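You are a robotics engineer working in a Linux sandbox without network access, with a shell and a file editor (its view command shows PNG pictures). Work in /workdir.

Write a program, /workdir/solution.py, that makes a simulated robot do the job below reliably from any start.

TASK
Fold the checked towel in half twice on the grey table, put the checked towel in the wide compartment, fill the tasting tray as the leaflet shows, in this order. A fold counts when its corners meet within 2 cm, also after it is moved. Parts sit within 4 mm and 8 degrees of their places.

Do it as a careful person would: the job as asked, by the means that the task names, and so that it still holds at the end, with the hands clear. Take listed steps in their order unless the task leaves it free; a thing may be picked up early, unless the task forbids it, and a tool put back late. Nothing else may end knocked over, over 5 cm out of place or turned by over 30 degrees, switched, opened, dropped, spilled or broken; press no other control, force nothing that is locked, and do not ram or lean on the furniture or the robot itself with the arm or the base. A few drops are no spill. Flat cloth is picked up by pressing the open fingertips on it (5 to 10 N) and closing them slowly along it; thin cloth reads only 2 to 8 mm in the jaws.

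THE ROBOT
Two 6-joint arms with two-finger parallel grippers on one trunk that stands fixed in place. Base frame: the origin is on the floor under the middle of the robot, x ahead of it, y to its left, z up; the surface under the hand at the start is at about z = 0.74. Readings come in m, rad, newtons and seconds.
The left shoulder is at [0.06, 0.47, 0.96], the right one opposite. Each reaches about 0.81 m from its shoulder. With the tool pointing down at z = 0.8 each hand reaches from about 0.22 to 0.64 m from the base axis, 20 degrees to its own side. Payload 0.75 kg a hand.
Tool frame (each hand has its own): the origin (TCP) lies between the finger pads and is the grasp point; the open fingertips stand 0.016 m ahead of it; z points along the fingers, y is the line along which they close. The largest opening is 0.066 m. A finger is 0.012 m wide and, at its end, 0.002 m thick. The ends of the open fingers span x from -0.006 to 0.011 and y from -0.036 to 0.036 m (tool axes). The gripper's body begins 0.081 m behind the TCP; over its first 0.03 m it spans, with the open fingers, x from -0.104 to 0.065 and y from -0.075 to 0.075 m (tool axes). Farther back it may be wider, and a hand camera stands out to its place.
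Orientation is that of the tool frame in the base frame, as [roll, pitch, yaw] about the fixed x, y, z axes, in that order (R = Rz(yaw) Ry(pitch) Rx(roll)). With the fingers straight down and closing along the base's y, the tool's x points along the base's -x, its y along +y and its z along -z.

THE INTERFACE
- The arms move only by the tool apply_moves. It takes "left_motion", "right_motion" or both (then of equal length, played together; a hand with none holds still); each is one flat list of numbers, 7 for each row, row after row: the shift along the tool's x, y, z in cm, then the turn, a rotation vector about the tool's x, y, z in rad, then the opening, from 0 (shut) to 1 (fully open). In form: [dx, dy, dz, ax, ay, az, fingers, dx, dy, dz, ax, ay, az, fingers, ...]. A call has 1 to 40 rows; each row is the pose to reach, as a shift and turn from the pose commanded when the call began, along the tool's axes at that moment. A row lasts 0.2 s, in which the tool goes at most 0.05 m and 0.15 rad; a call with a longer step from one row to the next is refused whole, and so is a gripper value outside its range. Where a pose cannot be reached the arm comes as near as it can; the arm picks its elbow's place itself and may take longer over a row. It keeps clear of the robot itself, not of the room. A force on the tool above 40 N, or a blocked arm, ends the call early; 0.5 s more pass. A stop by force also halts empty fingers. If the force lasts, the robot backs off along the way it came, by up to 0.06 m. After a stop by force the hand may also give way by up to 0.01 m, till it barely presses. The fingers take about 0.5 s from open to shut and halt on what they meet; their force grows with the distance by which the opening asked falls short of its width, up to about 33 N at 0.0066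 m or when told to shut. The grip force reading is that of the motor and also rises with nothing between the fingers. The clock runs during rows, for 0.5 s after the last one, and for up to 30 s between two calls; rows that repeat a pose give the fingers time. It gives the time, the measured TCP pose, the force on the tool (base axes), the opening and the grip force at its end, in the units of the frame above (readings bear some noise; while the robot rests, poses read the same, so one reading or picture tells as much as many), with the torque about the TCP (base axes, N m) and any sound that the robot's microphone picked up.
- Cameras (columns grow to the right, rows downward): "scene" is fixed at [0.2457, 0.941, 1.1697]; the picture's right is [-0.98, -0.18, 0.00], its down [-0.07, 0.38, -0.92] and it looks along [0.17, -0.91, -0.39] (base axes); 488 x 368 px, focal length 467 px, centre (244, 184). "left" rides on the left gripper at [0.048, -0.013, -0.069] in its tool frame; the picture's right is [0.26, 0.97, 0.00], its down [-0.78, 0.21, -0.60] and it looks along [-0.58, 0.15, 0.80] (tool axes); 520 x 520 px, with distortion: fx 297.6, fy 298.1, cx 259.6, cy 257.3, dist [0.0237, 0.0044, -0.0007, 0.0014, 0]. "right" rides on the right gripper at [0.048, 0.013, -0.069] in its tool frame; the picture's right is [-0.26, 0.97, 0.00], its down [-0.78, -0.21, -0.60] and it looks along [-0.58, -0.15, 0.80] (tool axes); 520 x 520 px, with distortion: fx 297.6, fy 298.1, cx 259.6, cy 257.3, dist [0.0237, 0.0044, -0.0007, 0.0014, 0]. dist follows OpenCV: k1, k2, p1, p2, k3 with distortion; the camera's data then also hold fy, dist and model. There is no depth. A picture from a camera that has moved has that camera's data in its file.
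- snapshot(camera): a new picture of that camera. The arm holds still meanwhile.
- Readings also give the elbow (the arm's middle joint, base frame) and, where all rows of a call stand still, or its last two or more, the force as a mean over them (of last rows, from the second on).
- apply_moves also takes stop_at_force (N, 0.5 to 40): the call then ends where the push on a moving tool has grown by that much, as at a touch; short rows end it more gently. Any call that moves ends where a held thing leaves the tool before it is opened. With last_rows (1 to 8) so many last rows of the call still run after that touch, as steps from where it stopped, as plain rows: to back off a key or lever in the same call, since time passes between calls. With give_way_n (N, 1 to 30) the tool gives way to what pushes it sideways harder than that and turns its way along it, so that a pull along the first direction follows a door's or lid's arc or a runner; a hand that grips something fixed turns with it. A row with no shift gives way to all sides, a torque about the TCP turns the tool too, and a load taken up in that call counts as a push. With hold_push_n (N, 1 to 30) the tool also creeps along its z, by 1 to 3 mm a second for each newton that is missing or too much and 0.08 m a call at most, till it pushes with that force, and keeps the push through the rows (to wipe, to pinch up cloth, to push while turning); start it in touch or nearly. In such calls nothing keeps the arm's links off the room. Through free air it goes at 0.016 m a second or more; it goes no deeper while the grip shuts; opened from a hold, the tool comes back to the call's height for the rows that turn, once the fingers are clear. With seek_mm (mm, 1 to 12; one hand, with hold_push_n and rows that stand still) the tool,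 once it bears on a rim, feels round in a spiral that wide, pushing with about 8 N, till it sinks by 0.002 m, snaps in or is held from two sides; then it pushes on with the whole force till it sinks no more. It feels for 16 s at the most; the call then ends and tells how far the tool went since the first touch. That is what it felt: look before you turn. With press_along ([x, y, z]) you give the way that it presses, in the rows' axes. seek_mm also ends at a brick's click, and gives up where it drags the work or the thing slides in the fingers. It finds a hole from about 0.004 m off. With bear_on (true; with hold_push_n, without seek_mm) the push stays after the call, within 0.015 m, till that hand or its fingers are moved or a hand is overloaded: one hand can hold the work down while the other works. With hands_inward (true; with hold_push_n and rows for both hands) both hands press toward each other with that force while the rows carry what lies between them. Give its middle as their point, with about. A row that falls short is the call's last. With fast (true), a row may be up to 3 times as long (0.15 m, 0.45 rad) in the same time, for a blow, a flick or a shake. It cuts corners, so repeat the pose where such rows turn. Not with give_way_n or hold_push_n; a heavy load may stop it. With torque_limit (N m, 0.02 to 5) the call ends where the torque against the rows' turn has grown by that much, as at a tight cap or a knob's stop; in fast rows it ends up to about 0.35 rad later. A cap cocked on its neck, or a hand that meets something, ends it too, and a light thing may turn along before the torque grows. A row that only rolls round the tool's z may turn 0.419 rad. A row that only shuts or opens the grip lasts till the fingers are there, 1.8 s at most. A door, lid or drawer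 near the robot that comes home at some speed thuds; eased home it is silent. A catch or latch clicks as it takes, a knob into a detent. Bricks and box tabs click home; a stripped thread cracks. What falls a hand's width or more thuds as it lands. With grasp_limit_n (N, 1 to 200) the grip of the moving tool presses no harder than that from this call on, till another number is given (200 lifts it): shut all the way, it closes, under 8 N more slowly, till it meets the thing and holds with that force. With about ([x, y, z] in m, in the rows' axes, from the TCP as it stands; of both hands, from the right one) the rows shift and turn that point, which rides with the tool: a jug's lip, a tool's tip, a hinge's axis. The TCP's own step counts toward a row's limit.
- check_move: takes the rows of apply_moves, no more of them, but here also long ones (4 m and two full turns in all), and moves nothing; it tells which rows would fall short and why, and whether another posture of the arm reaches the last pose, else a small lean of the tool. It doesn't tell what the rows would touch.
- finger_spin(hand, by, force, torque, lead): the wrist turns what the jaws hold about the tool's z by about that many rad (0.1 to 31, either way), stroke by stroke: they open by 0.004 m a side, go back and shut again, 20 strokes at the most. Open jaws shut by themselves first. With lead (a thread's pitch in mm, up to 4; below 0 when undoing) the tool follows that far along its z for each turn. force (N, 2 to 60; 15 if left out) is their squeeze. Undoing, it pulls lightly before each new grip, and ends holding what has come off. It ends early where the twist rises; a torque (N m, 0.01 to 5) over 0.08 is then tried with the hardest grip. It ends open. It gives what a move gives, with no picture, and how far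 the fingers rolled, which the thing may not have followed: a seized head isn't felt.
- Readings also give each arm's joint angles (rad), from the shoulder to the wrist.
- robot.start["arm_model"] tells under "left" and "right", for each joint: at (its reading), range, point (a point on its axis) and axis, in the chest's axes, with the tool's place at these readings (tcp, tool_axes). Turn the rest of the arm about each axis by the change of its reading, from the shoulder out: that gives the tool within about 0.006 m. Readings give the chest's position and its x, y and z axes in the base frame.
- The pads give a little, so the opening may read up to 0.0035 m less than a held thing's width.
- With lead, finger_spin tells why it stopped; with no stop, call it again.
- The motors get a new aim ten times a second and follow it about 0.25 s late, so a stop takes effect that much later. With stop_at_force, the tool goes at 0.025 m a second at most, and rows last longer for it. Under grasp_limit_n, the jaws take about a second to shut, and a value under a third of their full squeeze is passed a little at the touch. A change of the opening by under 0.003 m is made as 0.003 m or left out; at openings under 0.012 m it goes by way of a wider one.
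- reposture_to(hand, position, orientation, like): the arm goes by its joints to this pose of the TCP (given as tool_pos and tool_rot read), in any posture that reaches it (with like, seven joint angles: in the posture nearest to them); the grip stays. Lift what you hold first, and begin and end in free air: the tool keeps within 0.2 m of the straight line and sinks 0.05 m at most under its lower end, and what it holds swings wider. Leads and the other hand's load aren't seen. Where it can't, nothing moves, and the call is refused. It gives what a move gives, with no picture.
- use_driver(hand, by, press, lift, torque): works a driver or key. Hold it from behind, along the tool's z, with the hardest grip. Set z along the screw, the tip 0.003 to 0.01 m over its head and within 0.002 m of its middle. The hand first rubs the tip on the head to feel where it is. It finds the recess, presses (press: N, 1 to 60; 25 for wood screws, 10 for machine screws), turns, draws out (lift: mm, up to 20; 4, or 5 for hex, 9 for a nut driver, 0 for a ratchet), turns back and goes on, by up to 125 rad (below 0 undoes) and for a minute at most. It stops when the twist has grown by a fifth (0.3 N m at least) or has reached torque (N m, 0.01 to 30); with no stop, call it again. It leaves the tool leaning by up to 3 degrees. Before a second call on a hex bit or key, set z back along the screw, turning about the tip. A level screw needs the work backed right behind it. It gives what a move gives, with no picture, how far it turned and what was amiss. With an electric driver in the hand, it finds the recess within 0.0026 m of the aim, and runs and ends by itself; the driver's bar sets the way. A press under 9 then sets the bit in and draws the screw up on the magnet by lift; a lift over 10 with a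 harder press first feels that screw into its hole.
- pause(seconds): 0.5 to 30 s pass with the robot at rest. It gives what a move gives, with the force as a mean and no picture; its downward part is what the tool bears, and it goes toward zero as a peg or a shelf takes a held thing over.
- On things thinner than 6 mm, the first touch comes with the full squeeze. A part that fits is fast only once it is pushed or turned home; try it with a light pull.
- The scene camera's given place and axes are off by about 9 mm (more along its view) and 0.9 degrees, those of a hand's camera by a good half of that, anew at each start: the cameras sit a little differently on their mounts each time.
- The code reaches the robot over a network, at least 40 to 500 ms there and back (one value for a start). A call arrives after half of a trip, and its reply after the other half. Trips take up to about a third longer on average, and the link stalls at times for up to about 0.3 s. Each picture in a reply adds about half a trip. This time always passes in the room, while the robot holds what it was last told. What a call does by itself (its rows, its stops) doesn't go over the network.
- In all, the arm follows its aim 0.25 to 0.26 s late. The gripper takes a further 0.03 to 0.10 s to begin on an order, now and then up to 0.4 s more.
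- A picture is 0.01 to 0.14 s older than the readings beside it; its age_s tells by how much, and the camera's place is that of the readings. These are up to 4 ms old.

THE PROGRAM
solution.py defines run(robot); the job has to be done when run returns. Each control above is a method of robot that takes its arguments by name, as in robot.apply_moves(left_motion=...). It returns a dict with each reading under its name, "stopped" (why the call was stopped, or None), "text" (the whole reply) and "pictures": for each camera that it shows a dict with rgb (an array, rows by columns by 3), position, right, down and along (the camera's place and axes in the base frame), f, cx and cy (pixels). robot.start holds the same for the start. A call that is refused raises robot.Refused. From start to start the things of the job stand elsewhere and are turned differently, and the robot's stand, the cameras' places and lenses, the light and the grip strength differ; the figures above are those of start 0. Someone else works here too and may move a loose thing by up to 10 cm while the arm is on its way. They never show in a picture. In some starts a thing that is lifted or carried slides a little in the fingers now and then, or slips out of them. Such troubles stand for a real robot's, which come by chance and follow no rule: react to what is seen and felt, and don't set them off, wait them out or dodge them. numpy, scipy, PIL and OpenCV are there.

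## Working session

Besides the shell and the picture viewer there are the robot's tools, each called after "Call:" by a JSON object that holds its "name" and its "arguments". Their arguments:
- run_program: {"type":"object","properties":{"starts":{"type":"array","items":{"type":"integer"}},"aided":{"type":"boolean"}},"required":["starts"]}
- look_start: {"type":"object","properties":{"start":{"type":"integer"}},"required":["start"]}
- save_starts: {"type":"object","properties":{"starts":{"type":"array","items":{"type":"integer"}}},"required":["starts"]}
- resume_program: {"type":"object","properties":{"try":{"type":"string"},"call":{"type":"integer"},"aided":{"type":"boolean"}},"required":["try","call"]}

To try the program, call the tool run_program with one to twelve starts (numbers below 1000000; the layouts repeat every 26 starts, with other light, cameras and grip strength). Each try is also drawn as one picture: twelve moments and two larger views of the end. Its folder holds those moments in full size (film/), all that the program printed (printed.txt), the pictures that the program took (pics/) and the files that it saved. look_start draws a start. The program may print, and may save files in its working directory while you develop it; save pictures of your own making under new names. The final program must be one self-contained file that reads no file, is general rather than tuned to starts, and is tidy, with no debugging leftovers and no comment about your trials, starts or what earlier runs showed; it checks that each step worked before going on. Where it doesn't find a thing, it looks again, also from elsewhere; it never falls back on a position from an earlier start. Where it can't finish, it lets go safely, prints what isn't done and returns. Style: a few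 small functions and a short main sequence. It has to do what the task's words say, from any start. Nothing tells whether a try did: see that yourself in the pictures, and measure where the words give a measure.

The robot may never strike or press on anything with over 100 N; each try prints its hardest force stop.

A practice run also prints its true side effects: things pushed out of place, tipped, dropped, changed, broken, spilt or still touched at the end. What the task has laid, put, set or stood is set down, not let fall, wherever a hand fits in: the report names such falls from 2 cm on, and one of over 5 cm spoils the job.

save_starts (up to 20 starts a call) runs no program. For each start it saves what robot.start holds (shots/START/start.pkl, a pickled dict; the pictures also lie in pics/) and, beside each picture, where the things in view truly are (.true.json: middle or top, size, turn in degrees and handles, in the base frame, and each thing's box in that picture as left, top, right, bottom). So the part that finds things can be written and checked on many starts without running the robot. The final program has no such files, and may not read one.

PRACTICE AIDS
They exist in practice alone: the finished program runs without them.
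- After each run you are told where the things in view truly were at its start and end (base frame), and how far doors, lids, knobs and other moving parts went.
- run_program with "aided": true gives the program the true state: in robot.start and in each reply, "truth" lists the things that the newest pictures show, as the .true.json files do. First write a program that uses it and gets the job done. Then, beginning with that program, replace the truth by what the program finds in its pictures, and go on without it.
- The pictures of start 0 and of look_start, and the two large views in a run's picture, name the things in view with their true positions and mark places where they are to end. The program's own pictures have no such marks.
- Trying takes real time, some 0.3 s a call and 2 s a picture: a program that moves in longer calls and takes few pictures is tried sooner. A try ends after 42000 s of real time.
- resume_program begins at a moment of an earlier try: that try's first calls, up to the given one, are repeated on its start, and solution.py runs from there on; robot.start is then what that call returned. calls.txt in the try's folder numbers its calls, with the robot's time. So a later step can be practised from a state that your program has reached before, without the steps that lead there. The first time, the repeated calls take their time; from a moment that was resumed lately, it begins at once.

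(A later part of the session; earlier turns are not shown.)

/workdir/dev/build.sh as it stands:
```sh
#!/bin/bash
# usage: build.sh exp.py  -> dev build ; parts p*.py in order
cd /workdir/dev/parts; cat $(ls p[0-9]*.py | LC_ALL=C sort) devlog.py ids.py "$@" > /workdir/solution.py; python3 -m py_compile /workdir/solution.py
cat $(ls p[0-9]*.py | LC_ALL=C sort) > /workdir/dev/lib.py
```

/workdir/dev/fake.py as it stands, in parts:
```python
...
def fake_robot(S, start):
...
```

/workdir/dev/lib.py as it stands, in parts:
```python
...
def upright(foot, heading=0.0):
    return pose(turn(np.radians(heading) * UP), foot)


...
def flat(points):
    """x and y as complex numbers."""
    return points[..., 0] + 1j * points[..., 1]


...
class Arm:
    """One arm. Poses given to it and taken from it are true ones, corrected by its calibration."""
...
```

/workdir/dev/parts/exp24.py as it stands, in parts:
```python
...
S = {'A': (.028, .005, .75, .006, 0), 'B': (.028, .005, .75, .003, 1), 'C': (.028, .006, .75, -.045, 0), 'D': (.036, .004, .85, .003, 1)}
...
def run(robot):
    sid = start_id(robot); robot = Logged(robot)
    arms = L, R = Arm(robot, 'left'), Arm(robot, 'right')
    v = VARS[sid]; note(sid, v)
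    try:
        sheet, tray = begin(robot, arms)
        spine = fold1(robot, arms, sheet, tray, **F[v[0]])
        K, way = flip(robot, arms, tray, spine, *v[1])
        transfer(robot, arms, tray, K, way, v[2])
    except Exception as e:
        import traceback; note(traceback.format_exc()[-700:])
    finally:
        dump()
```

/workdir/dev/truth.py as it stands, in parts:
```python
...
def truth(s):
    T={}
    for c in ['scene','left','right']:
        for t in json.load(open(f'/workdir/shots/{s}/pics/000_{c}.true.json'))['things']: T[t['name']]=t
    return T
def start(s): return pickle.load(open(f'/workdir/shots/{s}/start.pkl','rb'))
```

```bash
cd /workdir/dev/parts; cat p2_view.py p4_survey.py p5_checks.py devlog.py; cat ../dry14.py; cat ../fake.py
```

```text
# ---------------------------------------------------------------- pictures

def camera_pose(picture):
    axes = np.array([picture["right"], picture["down"], picture["along"]], float).T
    return pose(turn(angle_of(axes)), np.array(picture["position"], float))


class View:
    """A picture of a hand's camera, with the true pose of the camera and the tool."""

    def __init__(self, picture, arm):
        self.rgb, self.arm = picture["rgb"], arm
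        self.lens = np.array([[picture["f"], 0, picture["cx"]], [0, picture["fy"], picture["cy"]], [0, 0, 1.0]])
        self.distortion = np.array(picture["dist"], float)
        self.joints, self.reading, self.width = arm.joints, arm.reading, arm.width
        self.stated = camera_pose(picture)
        self.logs = cv2.GaussianBlur(np.log(self.rgb.astype(np.float32) + 25), (0, 0), 0.8)
        self.update()

    def update(self, offsets=None):
        """Work out the true poses from the arm's calibration."""
        arm = self.arm
        self.tool = arm.correction(self.joints, arm.offsets if offsets is None else offsets) @ self.reading
        self.camera = self.tool @ arm.mount @ arm.remount

    def project(self, points, camera=None):
        camera = self.camera if camera is None else camera
        local = (np.asarray(points, float) - camera[:3, 3]) @ camera[:3, :3]
        x, y = (np.clip(local[..., k] / np.maximum(local[..., 2], 1e-3), -3, 3) for k in (0, 1))
        k1, k2, p1, p2, _ = self.distortion
        r2 = x * x + y * y
        radial = 1 + k1 * r2 + k2 * r2 * r2
        bent = np.stack([x * radial + 2 * p1 * x * y + p2 * (r2 + 2 * x * x),
                         y * radial + p1 * (r2 + 2 * y * y) + 2 * p2 * x * y], -1)
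        return bent * np.diag(self.lens)[:2] + self.lens[:2, 2]

    def rays(self, pixels):
        flat = cv2.undistortPoints(np.asarray(pixels, float).reshape(-1, 1, 2), self.lens, self.distortion)
        return np.c_[flat[:, 0], np.ones(len(flat))] @ self.camera[:3, :3].T

    def ground(self, pixels, z):
        """Where these pixels lie if they are at height z."""
        rays, eye = self.rays(pixels), self.camera[:3, 3]
        return eye + rays * ((z - eye[2]) / np.minimum(rays[:, 2], -1e-3))[:, None]

    def clear(self, margin=8):
        """Mask of the pixels that the hand's own fingers leave free."""
        mask = np.zeros(self.rgb.shape[:2], np.uint8)
        for side in (-1, 1):
            shape = FINGER_HULL * [1, side, 1] + [0, side * self.width / 2, 0]
            shape = (shape[:, None] + (shape[None] - shape[:, None]) * np.linspace(0, 1, 5)[:, None, None, None])
            outline = self.project(place(self.tool, shape.reshape(-1, 3)))
            cv2.fillConvexPoly(mask, cv2.convexHull(outline.astype(np.int32)), 1)
        mask[[0, -1]] = mask[:, [0, -1]] = 1
        return cv2.dilate(mask, cv2.getStructuringElement(cv2.MORPH_ELLIPSE, (2 * margin + 1,) * 2)) == 0

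    def plan(self, grid, image):
        """`image` as it appears at the 3-D points of `grid`."""
        pixels = self.project(grid).astype(np.float32)
        pixels[(grid - self.camera[:3, 3]) @ self.camera[:3, 2] < 0.02] = -9
        return cv2.remap(image, pixels[..., 0], pixels[..., 1], cv2.INTER_LINEAR)

    def edges(self, pixels, normals, span):
        """For each pixel, how far along its normal the strongest edge nearby lies, and its strength."""
        along = np.arange(-span - 1, span + 1.01, 0.5)
        across = normals[:, ::-1] * [-1, 1]
        profile = 0
        for aside in (-1.5, 0, 1.5):
            spots = (pixels[:, None] + across[:, None] * aside + normals[:, None] * along[:, None]).astype(np.float32)
            profile += cv2.remap(self.logs, spots[..., 0], spots[..., 1], cv2.INTER_LINEAR,
                                 borderMode=cv2.BORDER_REPLICATE) / 3
        slope = norm(profile[:, 2:] - profile[:, :-2])
        before, here, after, along = slope[:, :-2], slope[:, 1:-1], slope[:, 2:], along[2:-2]
        score = np.where((here >= before) & (here >= after), here, 0) * np.exp(-0.8 * (along / span) ** 2)
        best = np.arange(len(pixels)), score.argmax(1)
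        a, b, c = before[best], here[best], after[best]
        return along[best[1]] + np.clip(0.25 * (a - c) / np.minimum(a - 2 * b + c, -1e-6), -0.25, 0.25), score[best]

    def outline(self, points, tangents):
        """Pixels and picture normals of points on 3-D edges."""
        pixels = self.project(points)
        return pixels, unit(self.project(points + 1e-4 * tangents) - pixels)[:, ::-1] * [1, -1]

    def sweep(self, edges, shifts, mask, blur):
        """How well 3-D edges lie on the picture's edges when they are moved by each of these shifts."""
        tones = cv2.GaussianBlur(self.logs - 0.6 * self.logs.mean(2, keepdims=True), (0, 0), blur)
        grid, normals = edges[0] + shifts[:, None], self.outline(*edges)[1]
        slopes = sum(self.plan(grid, mask[..., None] * cv2.Sobel(tones, -1, 1 - k, k)) * normals[:, k, None] for k in (0, 1))
        return np.sqrt(np.minimum(norm(slopes) * blur / 0.6, 1)).mean(1)

    def fit(self, shape, start, spread, spans, mask=None):
        """Move the numbers of `shape` (giving edge points and tangents) until it lies on the picture's edges.

        `spread` tells how far each number may be off. Gives the numbers and the share of points that fit.
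        """
        start, spread = np.array(start, float), np.array(spread, float)
        numbers, share = start.copy(), 0.0
        for span in spans:
            pixels, normals = self.outline(*shape(numbers))
            seen = inside(np.ones(self.rgb.shape[:2], bool) if mask is None else mask, pixels)
            if seen.sum() < 12:
                return numbers, 0.0
            pixels, normals = pixels[seen], normals[seen]
            gaps, strength = self.edges(pixels, normals, span)
            slopes = np.stack([((self.project(shape(numbers + 1e-3 * step)[0][seen]) - pixels) * normals).sum(1)
                               for step in np.diag(spread)], 1) * 1e3
            change, noise = np.zeros(len(start)), 0.25 * span
            for _ in range(5):
                weights = (strength > 0.02) / (noise ** 2 + (gaps - slopes @ change) ** 2) / 4
                change = np.linalg.solve(slopes.T @ (slopes * weights[:, None]) + np.eye(len(start)),
                                         slopes.T @ (gaps * weights) - (numbers - start) / spread)
            numbers = numbers + change * spread
            share = np.mean((abs(gaps - slopes @ change) < 0.9) & (strength > 0.02))
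        return numbers, share


def inside(mask, pixels):
    """Which pixels lie on the mask."""
    cols, rows = np.moveaxis(np.round(pixels).astype(int), -1, 0)
    within = (cols >= 0) & (rows >= 0) & (cols < mask.shape[1]) & (rows < mask.shape[0])
    return within & mask[rows * within, cols * within]


def segment(start, end, count):
    start, end = np.array(start, float), np.array(end, float)
    return start + (end - start) * ((np.arange(count) + 0.5) / count)[:, None], np.tile(unit(end - start), (count, 1))


def joined(edges):
    return tuple(np.vstack(part) for part in zip(*edges))


def moved(frame, edges):
    return place(frame, edges[0]), edges[1] @ frame[:3, :3].T


def table_grid(low, high, z, cell):
    x, y = np.meshgrid(np.arange(low[0], high[0], cell), np.arange(low[1], high[1], cell), indexing="ij")
    return np.stack([x, y, np.full_like(x, z)], -1)


# ---------------------------------------------------------------- calibration

FINGER_HULL = np.array([[0.0084, 0, 0.016], [-0.0013, 0, 0.016], [0.0084, 0.0025, 0.016], [-0.0213, 0.0052, -0.04],
                        [0.0156, 0.0176, -0.02], [0.021, 0.031, -0.04], [0.021, 0.0052, -0.04],
                        [-0.026, 0.006, -0.06], [0.021, 0.031, -0.06]])
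CLOTH = TABLE + 0.002     # height of the flat towel's face
CHECK = 0.05              # spacing of its dark squares


def finger_edges(width):
    """The outline of both fingertips in the tool frame."""
    edges = []
    for side in (-1, 1):
        corner = lambda x, y, z: (x, side * (width / 2 - 0.0002 + y), z)
        edges += [segment(corner(0.0074, 0, 0.0159), corner(-0.0003, 0, 0.0159), 10),
                  segment(corner(-0.00125, 0, 0.0159), corner(-0.0213, 0.0054, -0.04), 20),
                  segment(corner(0.0084, 0.0023, 0.0159), corner(0.0156, 0.0176, -0.02), 20)]
    return joined(edges)


def calibrate_mount(views):
    """Find how the camera sits on its hand from where the open fingers appear in its pictures."""
    view, arm = views[0], views[0].arm
    own = view.logs
    view.logs = np.mean([v.logs for v in views], 0)
    edges = moved(np.linalg.inv(arm.mount), finger_edges(view.width))
    shape = lambda six: moved(view.camera @ np.linalg.inv(nudge(six)), edges)
    steps = np.arange(-0.016, 0.0161, 0.001)
    shifts = np.stack(np.meshgrid(steps[6:-6], steps[6:-6], steps), -1).reshape(-1, 3)
    pixels, normals = view.project(edges[0] - shifts[:, None], np.eye(4)), view.outline(*shape(np.zeros(6)))[1]
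    grey = cv2.GaussianBlur(view.logs.max(2), (0, 0), 1.5)
    sides = [cv2.remap(grey, *np.moveaxis(pixels + way * normals, -1, 0).astype(np.float32), cv2.INTER_LINEAR,
                       borderMode=cv2.BORDER_REPLICATE) for way in (-4, 4)]
    start = np.r_[0, 0, 0, shifts[np.minimum(abs(sides[0] - sides[1]), 0.6).mean(1).argmax()]]
    six, share = view.fit(shape, start, [0.006] * 3 + [0.005] * 3, (8, 6, 4, 3, 3))
    view.logs = own
    if share < 0.6:
        raise Failed(f"the {arm.name} camera does not show its fingers")
    arm.remount = nudge(six)
    for v in views:
        v.update()


def dark_squares(view, z=CLOTH):
    """Pixels of the towel's dark blue squares, taken to lie at height z."""
    foot, cell = view.camera[:2, 3], 0.001
    reach = min(0.42, 1.7 * (view.camera[2, 3] - z))
    grid = table_grid(foot - reach, foot + reach, z, cell)
    logs, seen = view.plan(grid, view.logs), view.plan(grid, view.clear().astype(np.float32)) > 0.99
    blob = lambda image: cv2.GaussianBlur(image, (0, 0), 3.0)
    ring = lambda image: cv2.GaussianBlur(image, (0, 0), 9.0)
    red, blue = logs[..., 0].copy(), logs[..., 2] - logs[..., 0]
    score, tint = ring(red) - blob(red), blob(blue) - ring(blue)
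    peaks = (score == ndimage.maximum_filter(score, 21)) & (score > 0.12) & (tint > 0.05)
    peaks &= ndimage.minimum_filter(seen, 27, mode="constant")
    if peaks.any():
        reddest = ndimage.maximum_filter(cv2.GaussianBlur(-blue, (0, 0), 2.0), 31)
        peaks &= reddest < np.percentile(reddest[peaks], 30) + 0.2
    sharp, spots = cv2.GaussianBlur(blue - red, (0, 0), 1.0), []
    for i, j in np.argwhere(peaks):
        patch = sharp[i - 11:i + 12, j - 11:j + 12]
        top, rim = np.median(patch[8:15, 8:15]), np.percentile(np.r_[patch[[0, -1]].ravel(), patch[:, [0, -1]].ravel()], 85)
        weight = np.clip((patch - rim) / max(top - rim, 1e-3) * 4 - 1.5, 0, 1)
        if 110 < weight.sum() < 290:
            spots.append(grid[i, j] + np.r_[(np.array(ndimage.center_of_mass(weight)) - 11) * cell, 0])
    return view.project(np.reshape(spots, (-1, 3)))


def number_squares(spots):
    """Row and column of each of these squares in their largest patch (nan for strays); all as complex numbers."""
    gaps = spots[None] - spots[:, None]
    near = abs(abs(gaps) - CHECK) < 0.013
    gaps = gaps * np.exp(-1j * np.angle(np.sum(gaps[near] ** 4)) / 4) / CHECK
    steps = np.round(gaps)
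    linked = near & (abs(gaps - steps) < 0.25)
    numbers = np.full(len(spots), np.nan, complex)
    if linked.any():
        queue = [linked.sum(1).argmax()]
        numbers[queue[0]] = 0
        for known in queue:
            for other in np.flatnonzero(linked[known] & np.isnan(numbers)):
                numbers[other] = numbers[known] + steps[known, other]
                queue.append(other)
    return numbers


def means(values, groups):
    return (np.bincount(groups, values.real) + 1j * np.bincount(groups, values.imag)) / np.bincount(groups)


def sight_squares(views):
    """The views that show a patch of the towel, each with its squares' pixels and numbers."""
    sightings = []
    for view in views:
        pixels = dark_squares(view)
        numbers = number_squares(flat(view.ground(pixels, CLOTH))) if len(pixels) > 5 else np.array([np.nan])
        if np.isfinite(numbers).sum() > 5:
            sightings.append((view, pixels[np.isfinite(numbers)], numbers[np.isfinite(numbers)]))
    return sightings


def calibrate_joints(arms, sightings):
    """Find the joints' offsets that make all pictures agree on the flat towel's squares.

    Gives the squares' rows and columns, their places, and how often each was seen.
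    """
    if any(sum(view.arm is arm for view, _, _ in sightings) < 4 for arm in arms):
        raise Failed("too few pictures agree on the towel")
    mounts = [arm.remount for arm in arms]
    which = np.concatenate([np.full(len(pixels), k) for k, (_, pixels, _) in enumerate(sightings)])
    numbers = np.concatenate([numbers for _, _, numbers in sightings])

    def spots(guess):
        for arm, mount, nine in zip(arms, mounts, guess.reshape(-1, 9)):
            tips = place(np.linalg.inv(arm.mount @ mount), TIP)
            arm.offsets = nine[:6] * np.radians([1, 1, 1, 2, 2, 2])
            arm.remount = mount @ pose(turn(0.005 * nine[6:]), tips, tips)
        for view, _, _ in sightings:
            view.update()
        return np.concatenate([flat(view.ground(pixels, CLOTH)) for view, pixels, _ in sightings])

    def off_grid(places, numbers, groups):
        """How far squares lie off a regular grid that each group may shift; and that grid's step."""
        places, numbers = places - means(places, groups)[groups], numbers - means(numbers, groups)[groups]
        step = CHECK * np.exp(1j * np.angle(np.vdot(numbers, places)))
        return places - step * numbers, step

    def residuals(guess):
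        places = spots(guess)
        middles = means(places, square)
        return np.r_[(places - middles[square]) / noise,
                     off_grid(middles, keys, np.zeros(len(keys), int))[0] / 0.005].view(float)

    guess, _ = best_fit(lambda guess: off_grid(spots(guess), numbers, which)[0].view(float) / 0.005, 9 * len(arms), 3)
    noise = np.concatenate([0.0002 + 0.001 * norm(view.ground(pixels, CLOTH) - view.camera[:3, 3])
                            for view, pixels, _ in sightings])
    places = spots(guess)
    shifts = places / off_grid(places, numbers, which)[1] - numbers
    shifts = means(shifts / noise ** 4, which) / means(1 / noise ** 4, which)
    origin = np.angle(np.exp(2j * np.pi * shifts.view(float).reshape(-1, 2)).sum(0)).view(complex) / (2 * np.pi)
    keys, square = np.unique(numbers + np.round(shifts - origin)[which], return_inverse=True)
    guess, left = best_fit(residuals, 9 * len(arms), 7)
    misfits = [np.median(abs(left.view(complex)[:len(which)][which == k])) for k in range(len(sightings))]
    if max(misfits) < 2.5:
        return keys, means(spots(guess), square), np.bincount(square)
    for arm, mount in zip(arms, mounts):
        arm.remount = mount
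    return calibrate_joints(arms, [s for s, misfit in zip(sightings, misfits) if misfit < max(misfits)])


def survey_towel(arms):
    """Look at the towel from several sides with both hands, calibrate the arms on it, and map it."""
    def look_from(tilt, heading, ahead, aside, z):
        spot = lambda arm: at([centre.real + ahead, centre.imag + arm.side * aside], z)
        move({arm: arm.nearest(pose(aim(tilt, -arm.side * heading), spot(arm))) for arm in arms})
        return [arm.look() for arm in arms]

    centre = 0.45 + 0j
    views = look_from(-15, 0, -0.12, 0.14, 1.0)
    spots = np.concatenate([flat(view.ground(dark_squares(view), CLOTH)) for view in views])
    if len(spots) > 10:
        centre = np.clip(np.median(spots.real), 0.36, 0.54) + 1j * np.clip(np.median(spots.imag), -0.05, 0.05)
    for station in ((-10, -25, -0.10, 0.12, 0.91), (25, 30, -0.08, 0.13, 0.90), (-10, 95, 0.03, 0.22, 0.94),
                    (20, 75, -0.04, 0.36, 0.95), (-20, 30, -0.06, 0.15, 0.93)):
        views += look_from(*station)
    for arm in arms:
        calibrate_mount([view for view in views if view.arm is arm])
    squares = calibrate_joints(arms, sight_squares(views))
    for arm in arms:
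        arm.goal = arm.tool
    for view in views:
        view.update()
    for arm in arms:
        balance_white(arm, views)
    return map_towel(views, *squares), views


CELL = 0.002


def stripe_plan(views, grid):
    """How much darker and bluer than its surroundings each point of the grid looks, and how well it is seen."""
    total, weight = np.zeros((2, *grid.shape[:2]), np.float32)
    for view in views:
        logs = view.plan(grid, view.logs)
        seen = view.plan(grid, view.clear().astype(np.float32)) > 0.99
        if seen.sum() < 100:
            continue
        black = logs.max(2) < np.percentile(logs.max(2)[seen], 70) - 0.85
        wooden = logs[..., 0] - logs[..., 2] > np.median((logs[..., 0] - logs[..., 2])[seen]) + 0.35
        seen = (seen & ~ndimage.binary_dilation(black | wooden, iterations=2)).astype(np.float32)
        blur = lambda image, by: cv2.GaussianBlur(image * seen, (0, 0), by) / (cv2.GaussianBlur(seen, (0, 0), by) + 1e-4)
        tone = logs[..., 2] - 1.5 * logs[..., 0]
        total += seen * np.clip((blur(tone, 1) - blur(tone, 9)) / 0.15, -1.5, 3)
        weight += seen
    return total / np.maximum(weight, 1), np.minimum(weight, 1)


def find_checks(views, corner, way, span, margin, z, reach=0.03, turns=8, plane=np.eye(4)):
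    """Find a flat piece of the towel's pattern near where its `corner` and its direction `way` are expected.

    The piece covers the places corner + way * (a + 1j * b) between the two complex numbers of `span`; a dark square
    lies at a + 1j * b = `margin`. Gives corner, way, and the share of the piece that is seen and fits.
    """
    middle = (span[0] + span[1]) / 2
    half = int(abs(span[1] - middle) / CELL) + 2
    more = int(reach / CELL)
    steps = CELL * np.arange(-half - more, half + more + 1)
    offsets = steps[:, None] + 1j * steps[None]
    places = corner + way * middle + offsets
    stripes, seen = stripe_plan(views, place(plane, np.stack([places.real, places.imag, 0 * places.real + z], -1)))
    stripe = lambda t: np.clip((0.007 - abs((t + CHECK / 2) % CHECK - CHECK / 2)) / 0.005 + 0.5, 0, 1)
    best = (-np.inf,)
    for turned in way * np.exp(1j * np.radians(np.arange(-turns, turns + 0.1, 1.0))):
        own = offsets[more:-more, more:-more] / turned
        within = (abs(own.real) < abs((span[1] - middle).real)) & (abs(own.imag) < abs((span[1] - middle).imag))
        one, other = stripe((own + middle - margin).real), stripe((own + middle - margin).imag)
        model = (within * (one + other + one * other - 0.64)).astype(np.float32)
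        score = cv2.matchTemplate(stripes, model, cv2.TM_CCORR) - 0.3 * cv2.matchTemplate(seen, model ** 2, cv2.TM_CCORR)
        i, j = np.unravel_index(score.argmax(), score.shape)
        found = places[i + half, j + half] - turned * middle, turned, score[i, j] / (0.7 * (model ** 2).sum())
        best = max(best, (score[i, j], found), key=lambda pair: pair[0])
    return best[1]


# ---- DEV ONLY
import pickle, time
LOG = []
class Logged:
    def __init__(s, robot):
        s.r = robot; s.start = robot.start; s.Refused = robot.Refused; s.last = robot.start; s.truth = robot.start.get('truth'); s.n = 0; s.part = POT
        LOG.append(('start', robot.start))
    def __getattr__(s, name):
        def call(**kw):
            s.n += 1
            r = getattr(s.r, name)(**kw)
            if r.get('truth'): s.truth = r['truth'] + [t for t in s.truth or [] if t['name'] not in [u['name'] for u in r['truth']]]
            if 'time' in r: s.last = r
            LOG.append((name, kw, r, s.n))
            return r
        return call
    def thing(s, name):
        for t in s.truth or []:
            if t['name'] == name: return t
OUT = open('out.txt', 'w')
def note(*a):
    with np.printoptions(precision=4, suppress=True, linewidth=200): print(*a, file=OUT, flush=True)
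def keep(tag, obj): LOG.append(('keep', tag, obj))
def dump(): pickle.dump(LOG, open('log.pkl', 'wb'))
ROBOT = []
NAMES = {'pot':'honey pot','lid':'pot lid','dipper':'honey dipper',"dipper's stand":'honey dipper','empty stand':'dipper stand','pale jar':'pale honey jar','amber jar':'amber honey jar','dark jar':'dark honey jar'}
def mm(v): return np.round(1000*np.asarray(v), 1).tolist()
def trace(tag, *a):
    r = ROBOT[0]
    if tag in ('done', 'FAIL'):
        if tag == 'done': r.part = LEAFLET[min(LEAFLET.index(a[0])+1, 5)]
        r.snapshot(camera='scene'); keep(tag, 0); part = a[0] if tag == 'done' else getattr(r, 'part', POT); t = r.thing(NAMES[part.name])
        note(tag, part.name if tag == 'done' else a[0], r.n, r.last['time'], t and (mm(t['centre']), t.get('tilt')))
    elif a and isinstance(a[0], View):
        v, part, before, after, share = a[:5]
        LOG.append(('keep', 'fit', dict(tag=tag, n=r.n, part=part and part.name, before=before, after=after, share=share, camera=v.camera, tool=v.tool, arm=v.arm.name)))
        pt = [0, 0, .115] if part is DIPPER and tag == 'sight' else [0, 0, 0] if part else [0, ROW, BLOCK]
        note('  ', tag, v.arm.name[0], r.n, 'd', mm(place(after, pt)-place(before, pt)), 'lean', np.round(np.degrees(after[:2, 2]), 1).tolist(), '%.2f' % share)
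    else: note('  ', tag, r.n, *[mm(x) if isinstance(x, np.ndarray) and abs(x).max() < .2 else np.round(x, 1).tolist() if isinstance(x, np.ndarray) else x for x in a])
import os,sys; sys.path.insert(0,'/workdir'); os.makedirs('/tmp/dry',exist_ok=True)
from fake import *; from truth import *
os.chdir('/tmp/dry'); import solution as S
S.SAG=S.SAG*0; S.SLACK=S.SLACK*0
for s in (map(int,sys.argv[1:]) if sys.argv[1:] else S.VARS):
    st=start(s); T=truth(s); T.setdefault('tasting tray',dict(name='tasting tray',centre=[.41,-.355,.755])); st['truth']=list(T.values()); c=S.flat(np.array(T['checked towel']['own_corners']))
    S.survey_towel=lambda arms: (lambda p: c[0]+p*(c[1]-c[0])/abs(c[1]-c[0]))
    tr=T['tasting tray']['centre']; x0=tr[0]-.135; y=max(0,tr[1]+.39); yE=tr[1]+.388
    def shot(robot,tag):
        t=robot.thing('checked towel')
        pass
    S.shot=shot; S.find_checks=lambda views,corner,way,*a: (corner,complex(way),1.0); S.note=lambda *a: print(*a) if 'Trace' in str(a) or 'Failed' in str(a) or a[0]=='tilt' else None
    r=fake_robot(S,st); S.run(r); print(s,round(r.t),round(x0,3),round(y,3))
"""Dry run of solution.py against a kinematic fake (no pictures): catches typos and reach problems."""
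import sys, numpy as np, pickle, importlib.util, os, copy
from scipy.spatial.transform import Rotation
def fake_robot(S, start):
    class Fake:
        class Refused(Exception): pass
        def __init__(s):
            s.start=start; s.arms={n:S.Arm(s,n) for n in('left','right')}; s.state={k:v for k,v in start.items()}; s.t=0
        def apply_moves(s, **kw):
            for n,a in s.arms.items():
                rows=kw.get(n+'_motion')
                if rows is None: continue
                rows=np.array(rows).reshape(-1,7); assert len(rows)<=40
                base=a.forward(a.joints)[0]; prev=np.eye(4)
                for r in rows:
                    f=S.pose(S.turn(r[3:6]),r[:3]/100)
                    assert S.norm(f[:3,3]-prev[:3,3])<.05 and S.norm(S.angle_of(prev[:3,:3].T@f[:3,:3]))<.15, 'step'
                    prev=f; a.joints=a.solve(base@f,a.joints)
                T=a.forward(a.joints)[0]; j=np.zeros(7); j[S.JOINTS]=a.joints
                s.state.update({n+'_tool_pos':T[:3,3],n+'_tool_rot':Rotation.from_matrix(T[:3,:3]).as_euler('xyz'),n+'_joint angles':j,n+'_grip_width':max(getattr(S,'W',.003),rows[-1,6]*.066)})
            s.t+=len(rows if rows is not None else np.array(kw['left_motion']).reshape(-1,7))*.2+.7
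            return dict(s.state,stopped=None,time=s.t)
        def snapshot(s,camera): return dict(pictures=start['pictures'])
    return Fake()
```

```bash
cd /workdir/dev; grep -n "trace(" parts/p7_tray.py parts/p8_hands.py | head; sed -i 's/sid = start_id(robot); robot = Logged(robot)/sid = start_id(robot); robot = Logged(robot); ROBOT[:] = [robot]/' parts/exp24.py
./build.sh cloth6.py exp24.py
cat > dry24.py <<'EOF'
import os,sys; sys.path.insert(0,'/workdir'); os.makedirs('/tmp/dry',exist_ok=True)
from fake import *; from truth import *
os.chdir('/tmp/dry'); import solution as S
S.Arm.lead=lambda s,j: np.zeros(6)
for s in (map(int,sys.argv[1:]) if sys.argv[1:] else S.VARS):
    st=start(s); T=truth(s); T.setdefault('tasting tray',dict(name='tasting tray',centre=[.41,-.355,.755])); st['truth']=list(T.values()); c=S.flat(np.array(T['checked towel']['own_corners']))
    S.survey_towel=lambda arms: ((lambda p: c[0]+p*(c[1]-c[0])/abs(c[1]-c[0])), [])
    tr=T['tasting tray']['centre']
    S.find_tray=lambda views: S.upright(np.array([tr[0],tr[1],.74]))
    S.shot=lambda *a: None; S.find_checks=lambda views,corner,way,*a: (corner,complex(way),1.0); S.note=lambda *a: print(*a) if 'Trace' in str(a) or 'Failed' in str(a) or a[0]=='tilt' else None
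    S.dump=lambda: None
    r=fake_robot(S,st); S.run(r); print(s,round(r.t),np.round(tr,3))
EOF
time python3 dry24.py; cat parts/p7_tray.py
```

```text
parts/p8_hands.py:108:        trace("close", view, part, frame, seen, share)
parts/p8_hands.py:114:    trace("shut", arm.width, arm.squeeze, arm.force)
parts/p8_hands.py:125:        trace("held", view, arm.load, view.tool @ arm.grip, frame, share)
parts/p8_hands.py:168:    trace("set", load_offset(arm, frame), arm.force)
parts/p8_hands.py:181:        trace("over", load_offset(arm, frame), arm.force)
parts/p8_hands.py:190:    trace("in", load_offset(arm, mouth), arm.force)
parts/p8_hands.py:194:        trace("seek", load_offset(arm, mouth), arm.force)
parts/p8_hands.py:206:        trace("down", load_offset(arm, seat), arm.force)
0 135 [ 0.41  -0.355  0.755]
1 134 [ 0.41  -0.355  0.755]
2 135 [ 0.41  -0.355  0.755]
4 136 [ 0.41  -0.355  0.755]
7 126 [ 0.41  -0.355  0.755]
8 144 [ 0.41  -0.355  0.755]
10 126 [ 0.41  -0.355  0.755]
11 145 [ 0.41  -0.355  0.755]
12 135 [ 0.41  -0.355  0.755]
16 135 [ 0.41  -0.355  0.755]
3 134 [ 0.46  -0.355  0.755]
9 135 [ 0.46  -0.355  0.755]


# ---------------------------------------------------------------- finding the tray

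# The tray's frame lies on the table under its middle, with the row of holes along x on its left.
BLOCK, FLOOR, ROW = 0.022, 0.008, 0.1001     # heights of the block with the holes and of their floor; y of the row
HOLES = [(0.1058, 0.0301), (0.0408, 0.0233), (-0.0252, 0.0233), (-0.0911, 0.0233)]      # x and radius
LABELS = [0.008, -0.0582, -0.1243]           # x of the label before each jar's hole


def rectangle(low, high, z):
    corners = [at(corner, z) for corner in (low, (high[0], low[1]), high, (low[0], high[1]))]
    return [segment(one, other, int(norm(other - one) / 0.007)) for one, other in zip(corners, np.roll(corners, 1, 0))]


def tray_edges():
    edges = [circle([x, ROW, BLOCK], radius) for x, radius in HOLES] + rectangle((-0.145, 0.058), (0.145, 0.148), BLOCK)
    for x in LABELS:
        edges += rectangle((x - 0.0075, ROW - 0.0371), (x + 0.0075, ROW + 0.0371), BLOCK)
    return joined(edges)


def fit_tray(view, tray, reach, mask=None, spread=0.003):
    """The tray's pose from the edges of its block, within `reach` of the one given; and the share that fit."""
    mask, edges = view.clear(3) if mask is None else mask, tray_edges()
    shifts = table_grid((-reach, -reach), (reach + 1e-4, reach + 1e-4), 0, 0.001).reshape(-1, 3)
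    start = shifts[view.sweep(moved(tray, edges), shifts, mask, 2.0).argmax()]
    pivot = np.array([np.clip(place(np.linalg.inv(tray), view.tool[:3, 3])[0], -0.1, 0.1), ROW, BLOCK])
    posed = lambda six: pose(turn(six[:3]) @ tray[:3, :3], place(tray, pivot) + six[3:], pivot)
    six, share = view.fit(lambda six: moved(posed(six), edges), np.r_[0, 0, 0, start],
                          [spread, spread, 5 * spread, 0.003, 0.003, 0.002], (8, 6, 4, 3, 2), mask)
    return posed(six), share


def find_tray(views, least=0.55):
    """Search the table's right side for the tray."""
    wood = lambda view: coloured(view, (60, 22, 0.2, 9))
    grid = table_grid((0.1, -0.65), (0.85, 0.0), TABLE + BLOCK, 0.005)
    seen = [view.plan(grid, np.dstack([wood(view), np.ones_like(wood(view))]) * view.clear()[..., None]) for view in views]
    vote = (2 * sum(seen)[..., 0] - sum(seen)[..., 1]) / (sum(seen)[..., 1] + 0.1)
    best = (-np.inf,)
    for yaw in np.radians(np.arange(-15, 16, 1.5)):
        own = table_grid((-0.18, -0.18), (0.181, 0.181), 0, 0.005) @ turn(yaw * UP)
        beyond = np.maximum(abs(own[..., 0]) - 0.145, own[..., 1] - 0.148)
        model = np.where(beyond < 0, 1.0, -1.0) * (own[..., 1] > 0.06) * (beyond < 0.025)
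        score = cv2.filter2D(vote, -1, model, borderType=cv2.BORDER_CONSTANT)
        best = max(best, (score.max(), pose(turn(yaw * UP), at(grid.reshape(-1, 3)[score.argmax()], TABLE))),
                   key=lambda pair: pair[0])
    row = place(best[1], tray_edges()[0])
    shown = sorted(views, key=lambda view: -inside(view.clear(), view.project(row)).mean() / norm(view.camera[:3, 3] - row.mean(0)))
    tray, share = max((fit_tray(view, best[1], 0.012, spread=0.008) for view in shown[:3]), key=lambda pair: pair[1])
    if share < least:
        raise Failed("the tray is not to be seen")
    return levelled(tray, [0, ROW, BLOCK])


def levelled(frame, point):
    """The pose set level on the table, with its `point` staying over the same place."""
    yaw = np.arctan2(frame[1, 0], frame[0, 0])
    return pose(turn(yaw * UP), at(place(frame, point), TABLE + point[2]), point)
real	0m26.995s
user	0m26.542s
sys	0m0.464s
```

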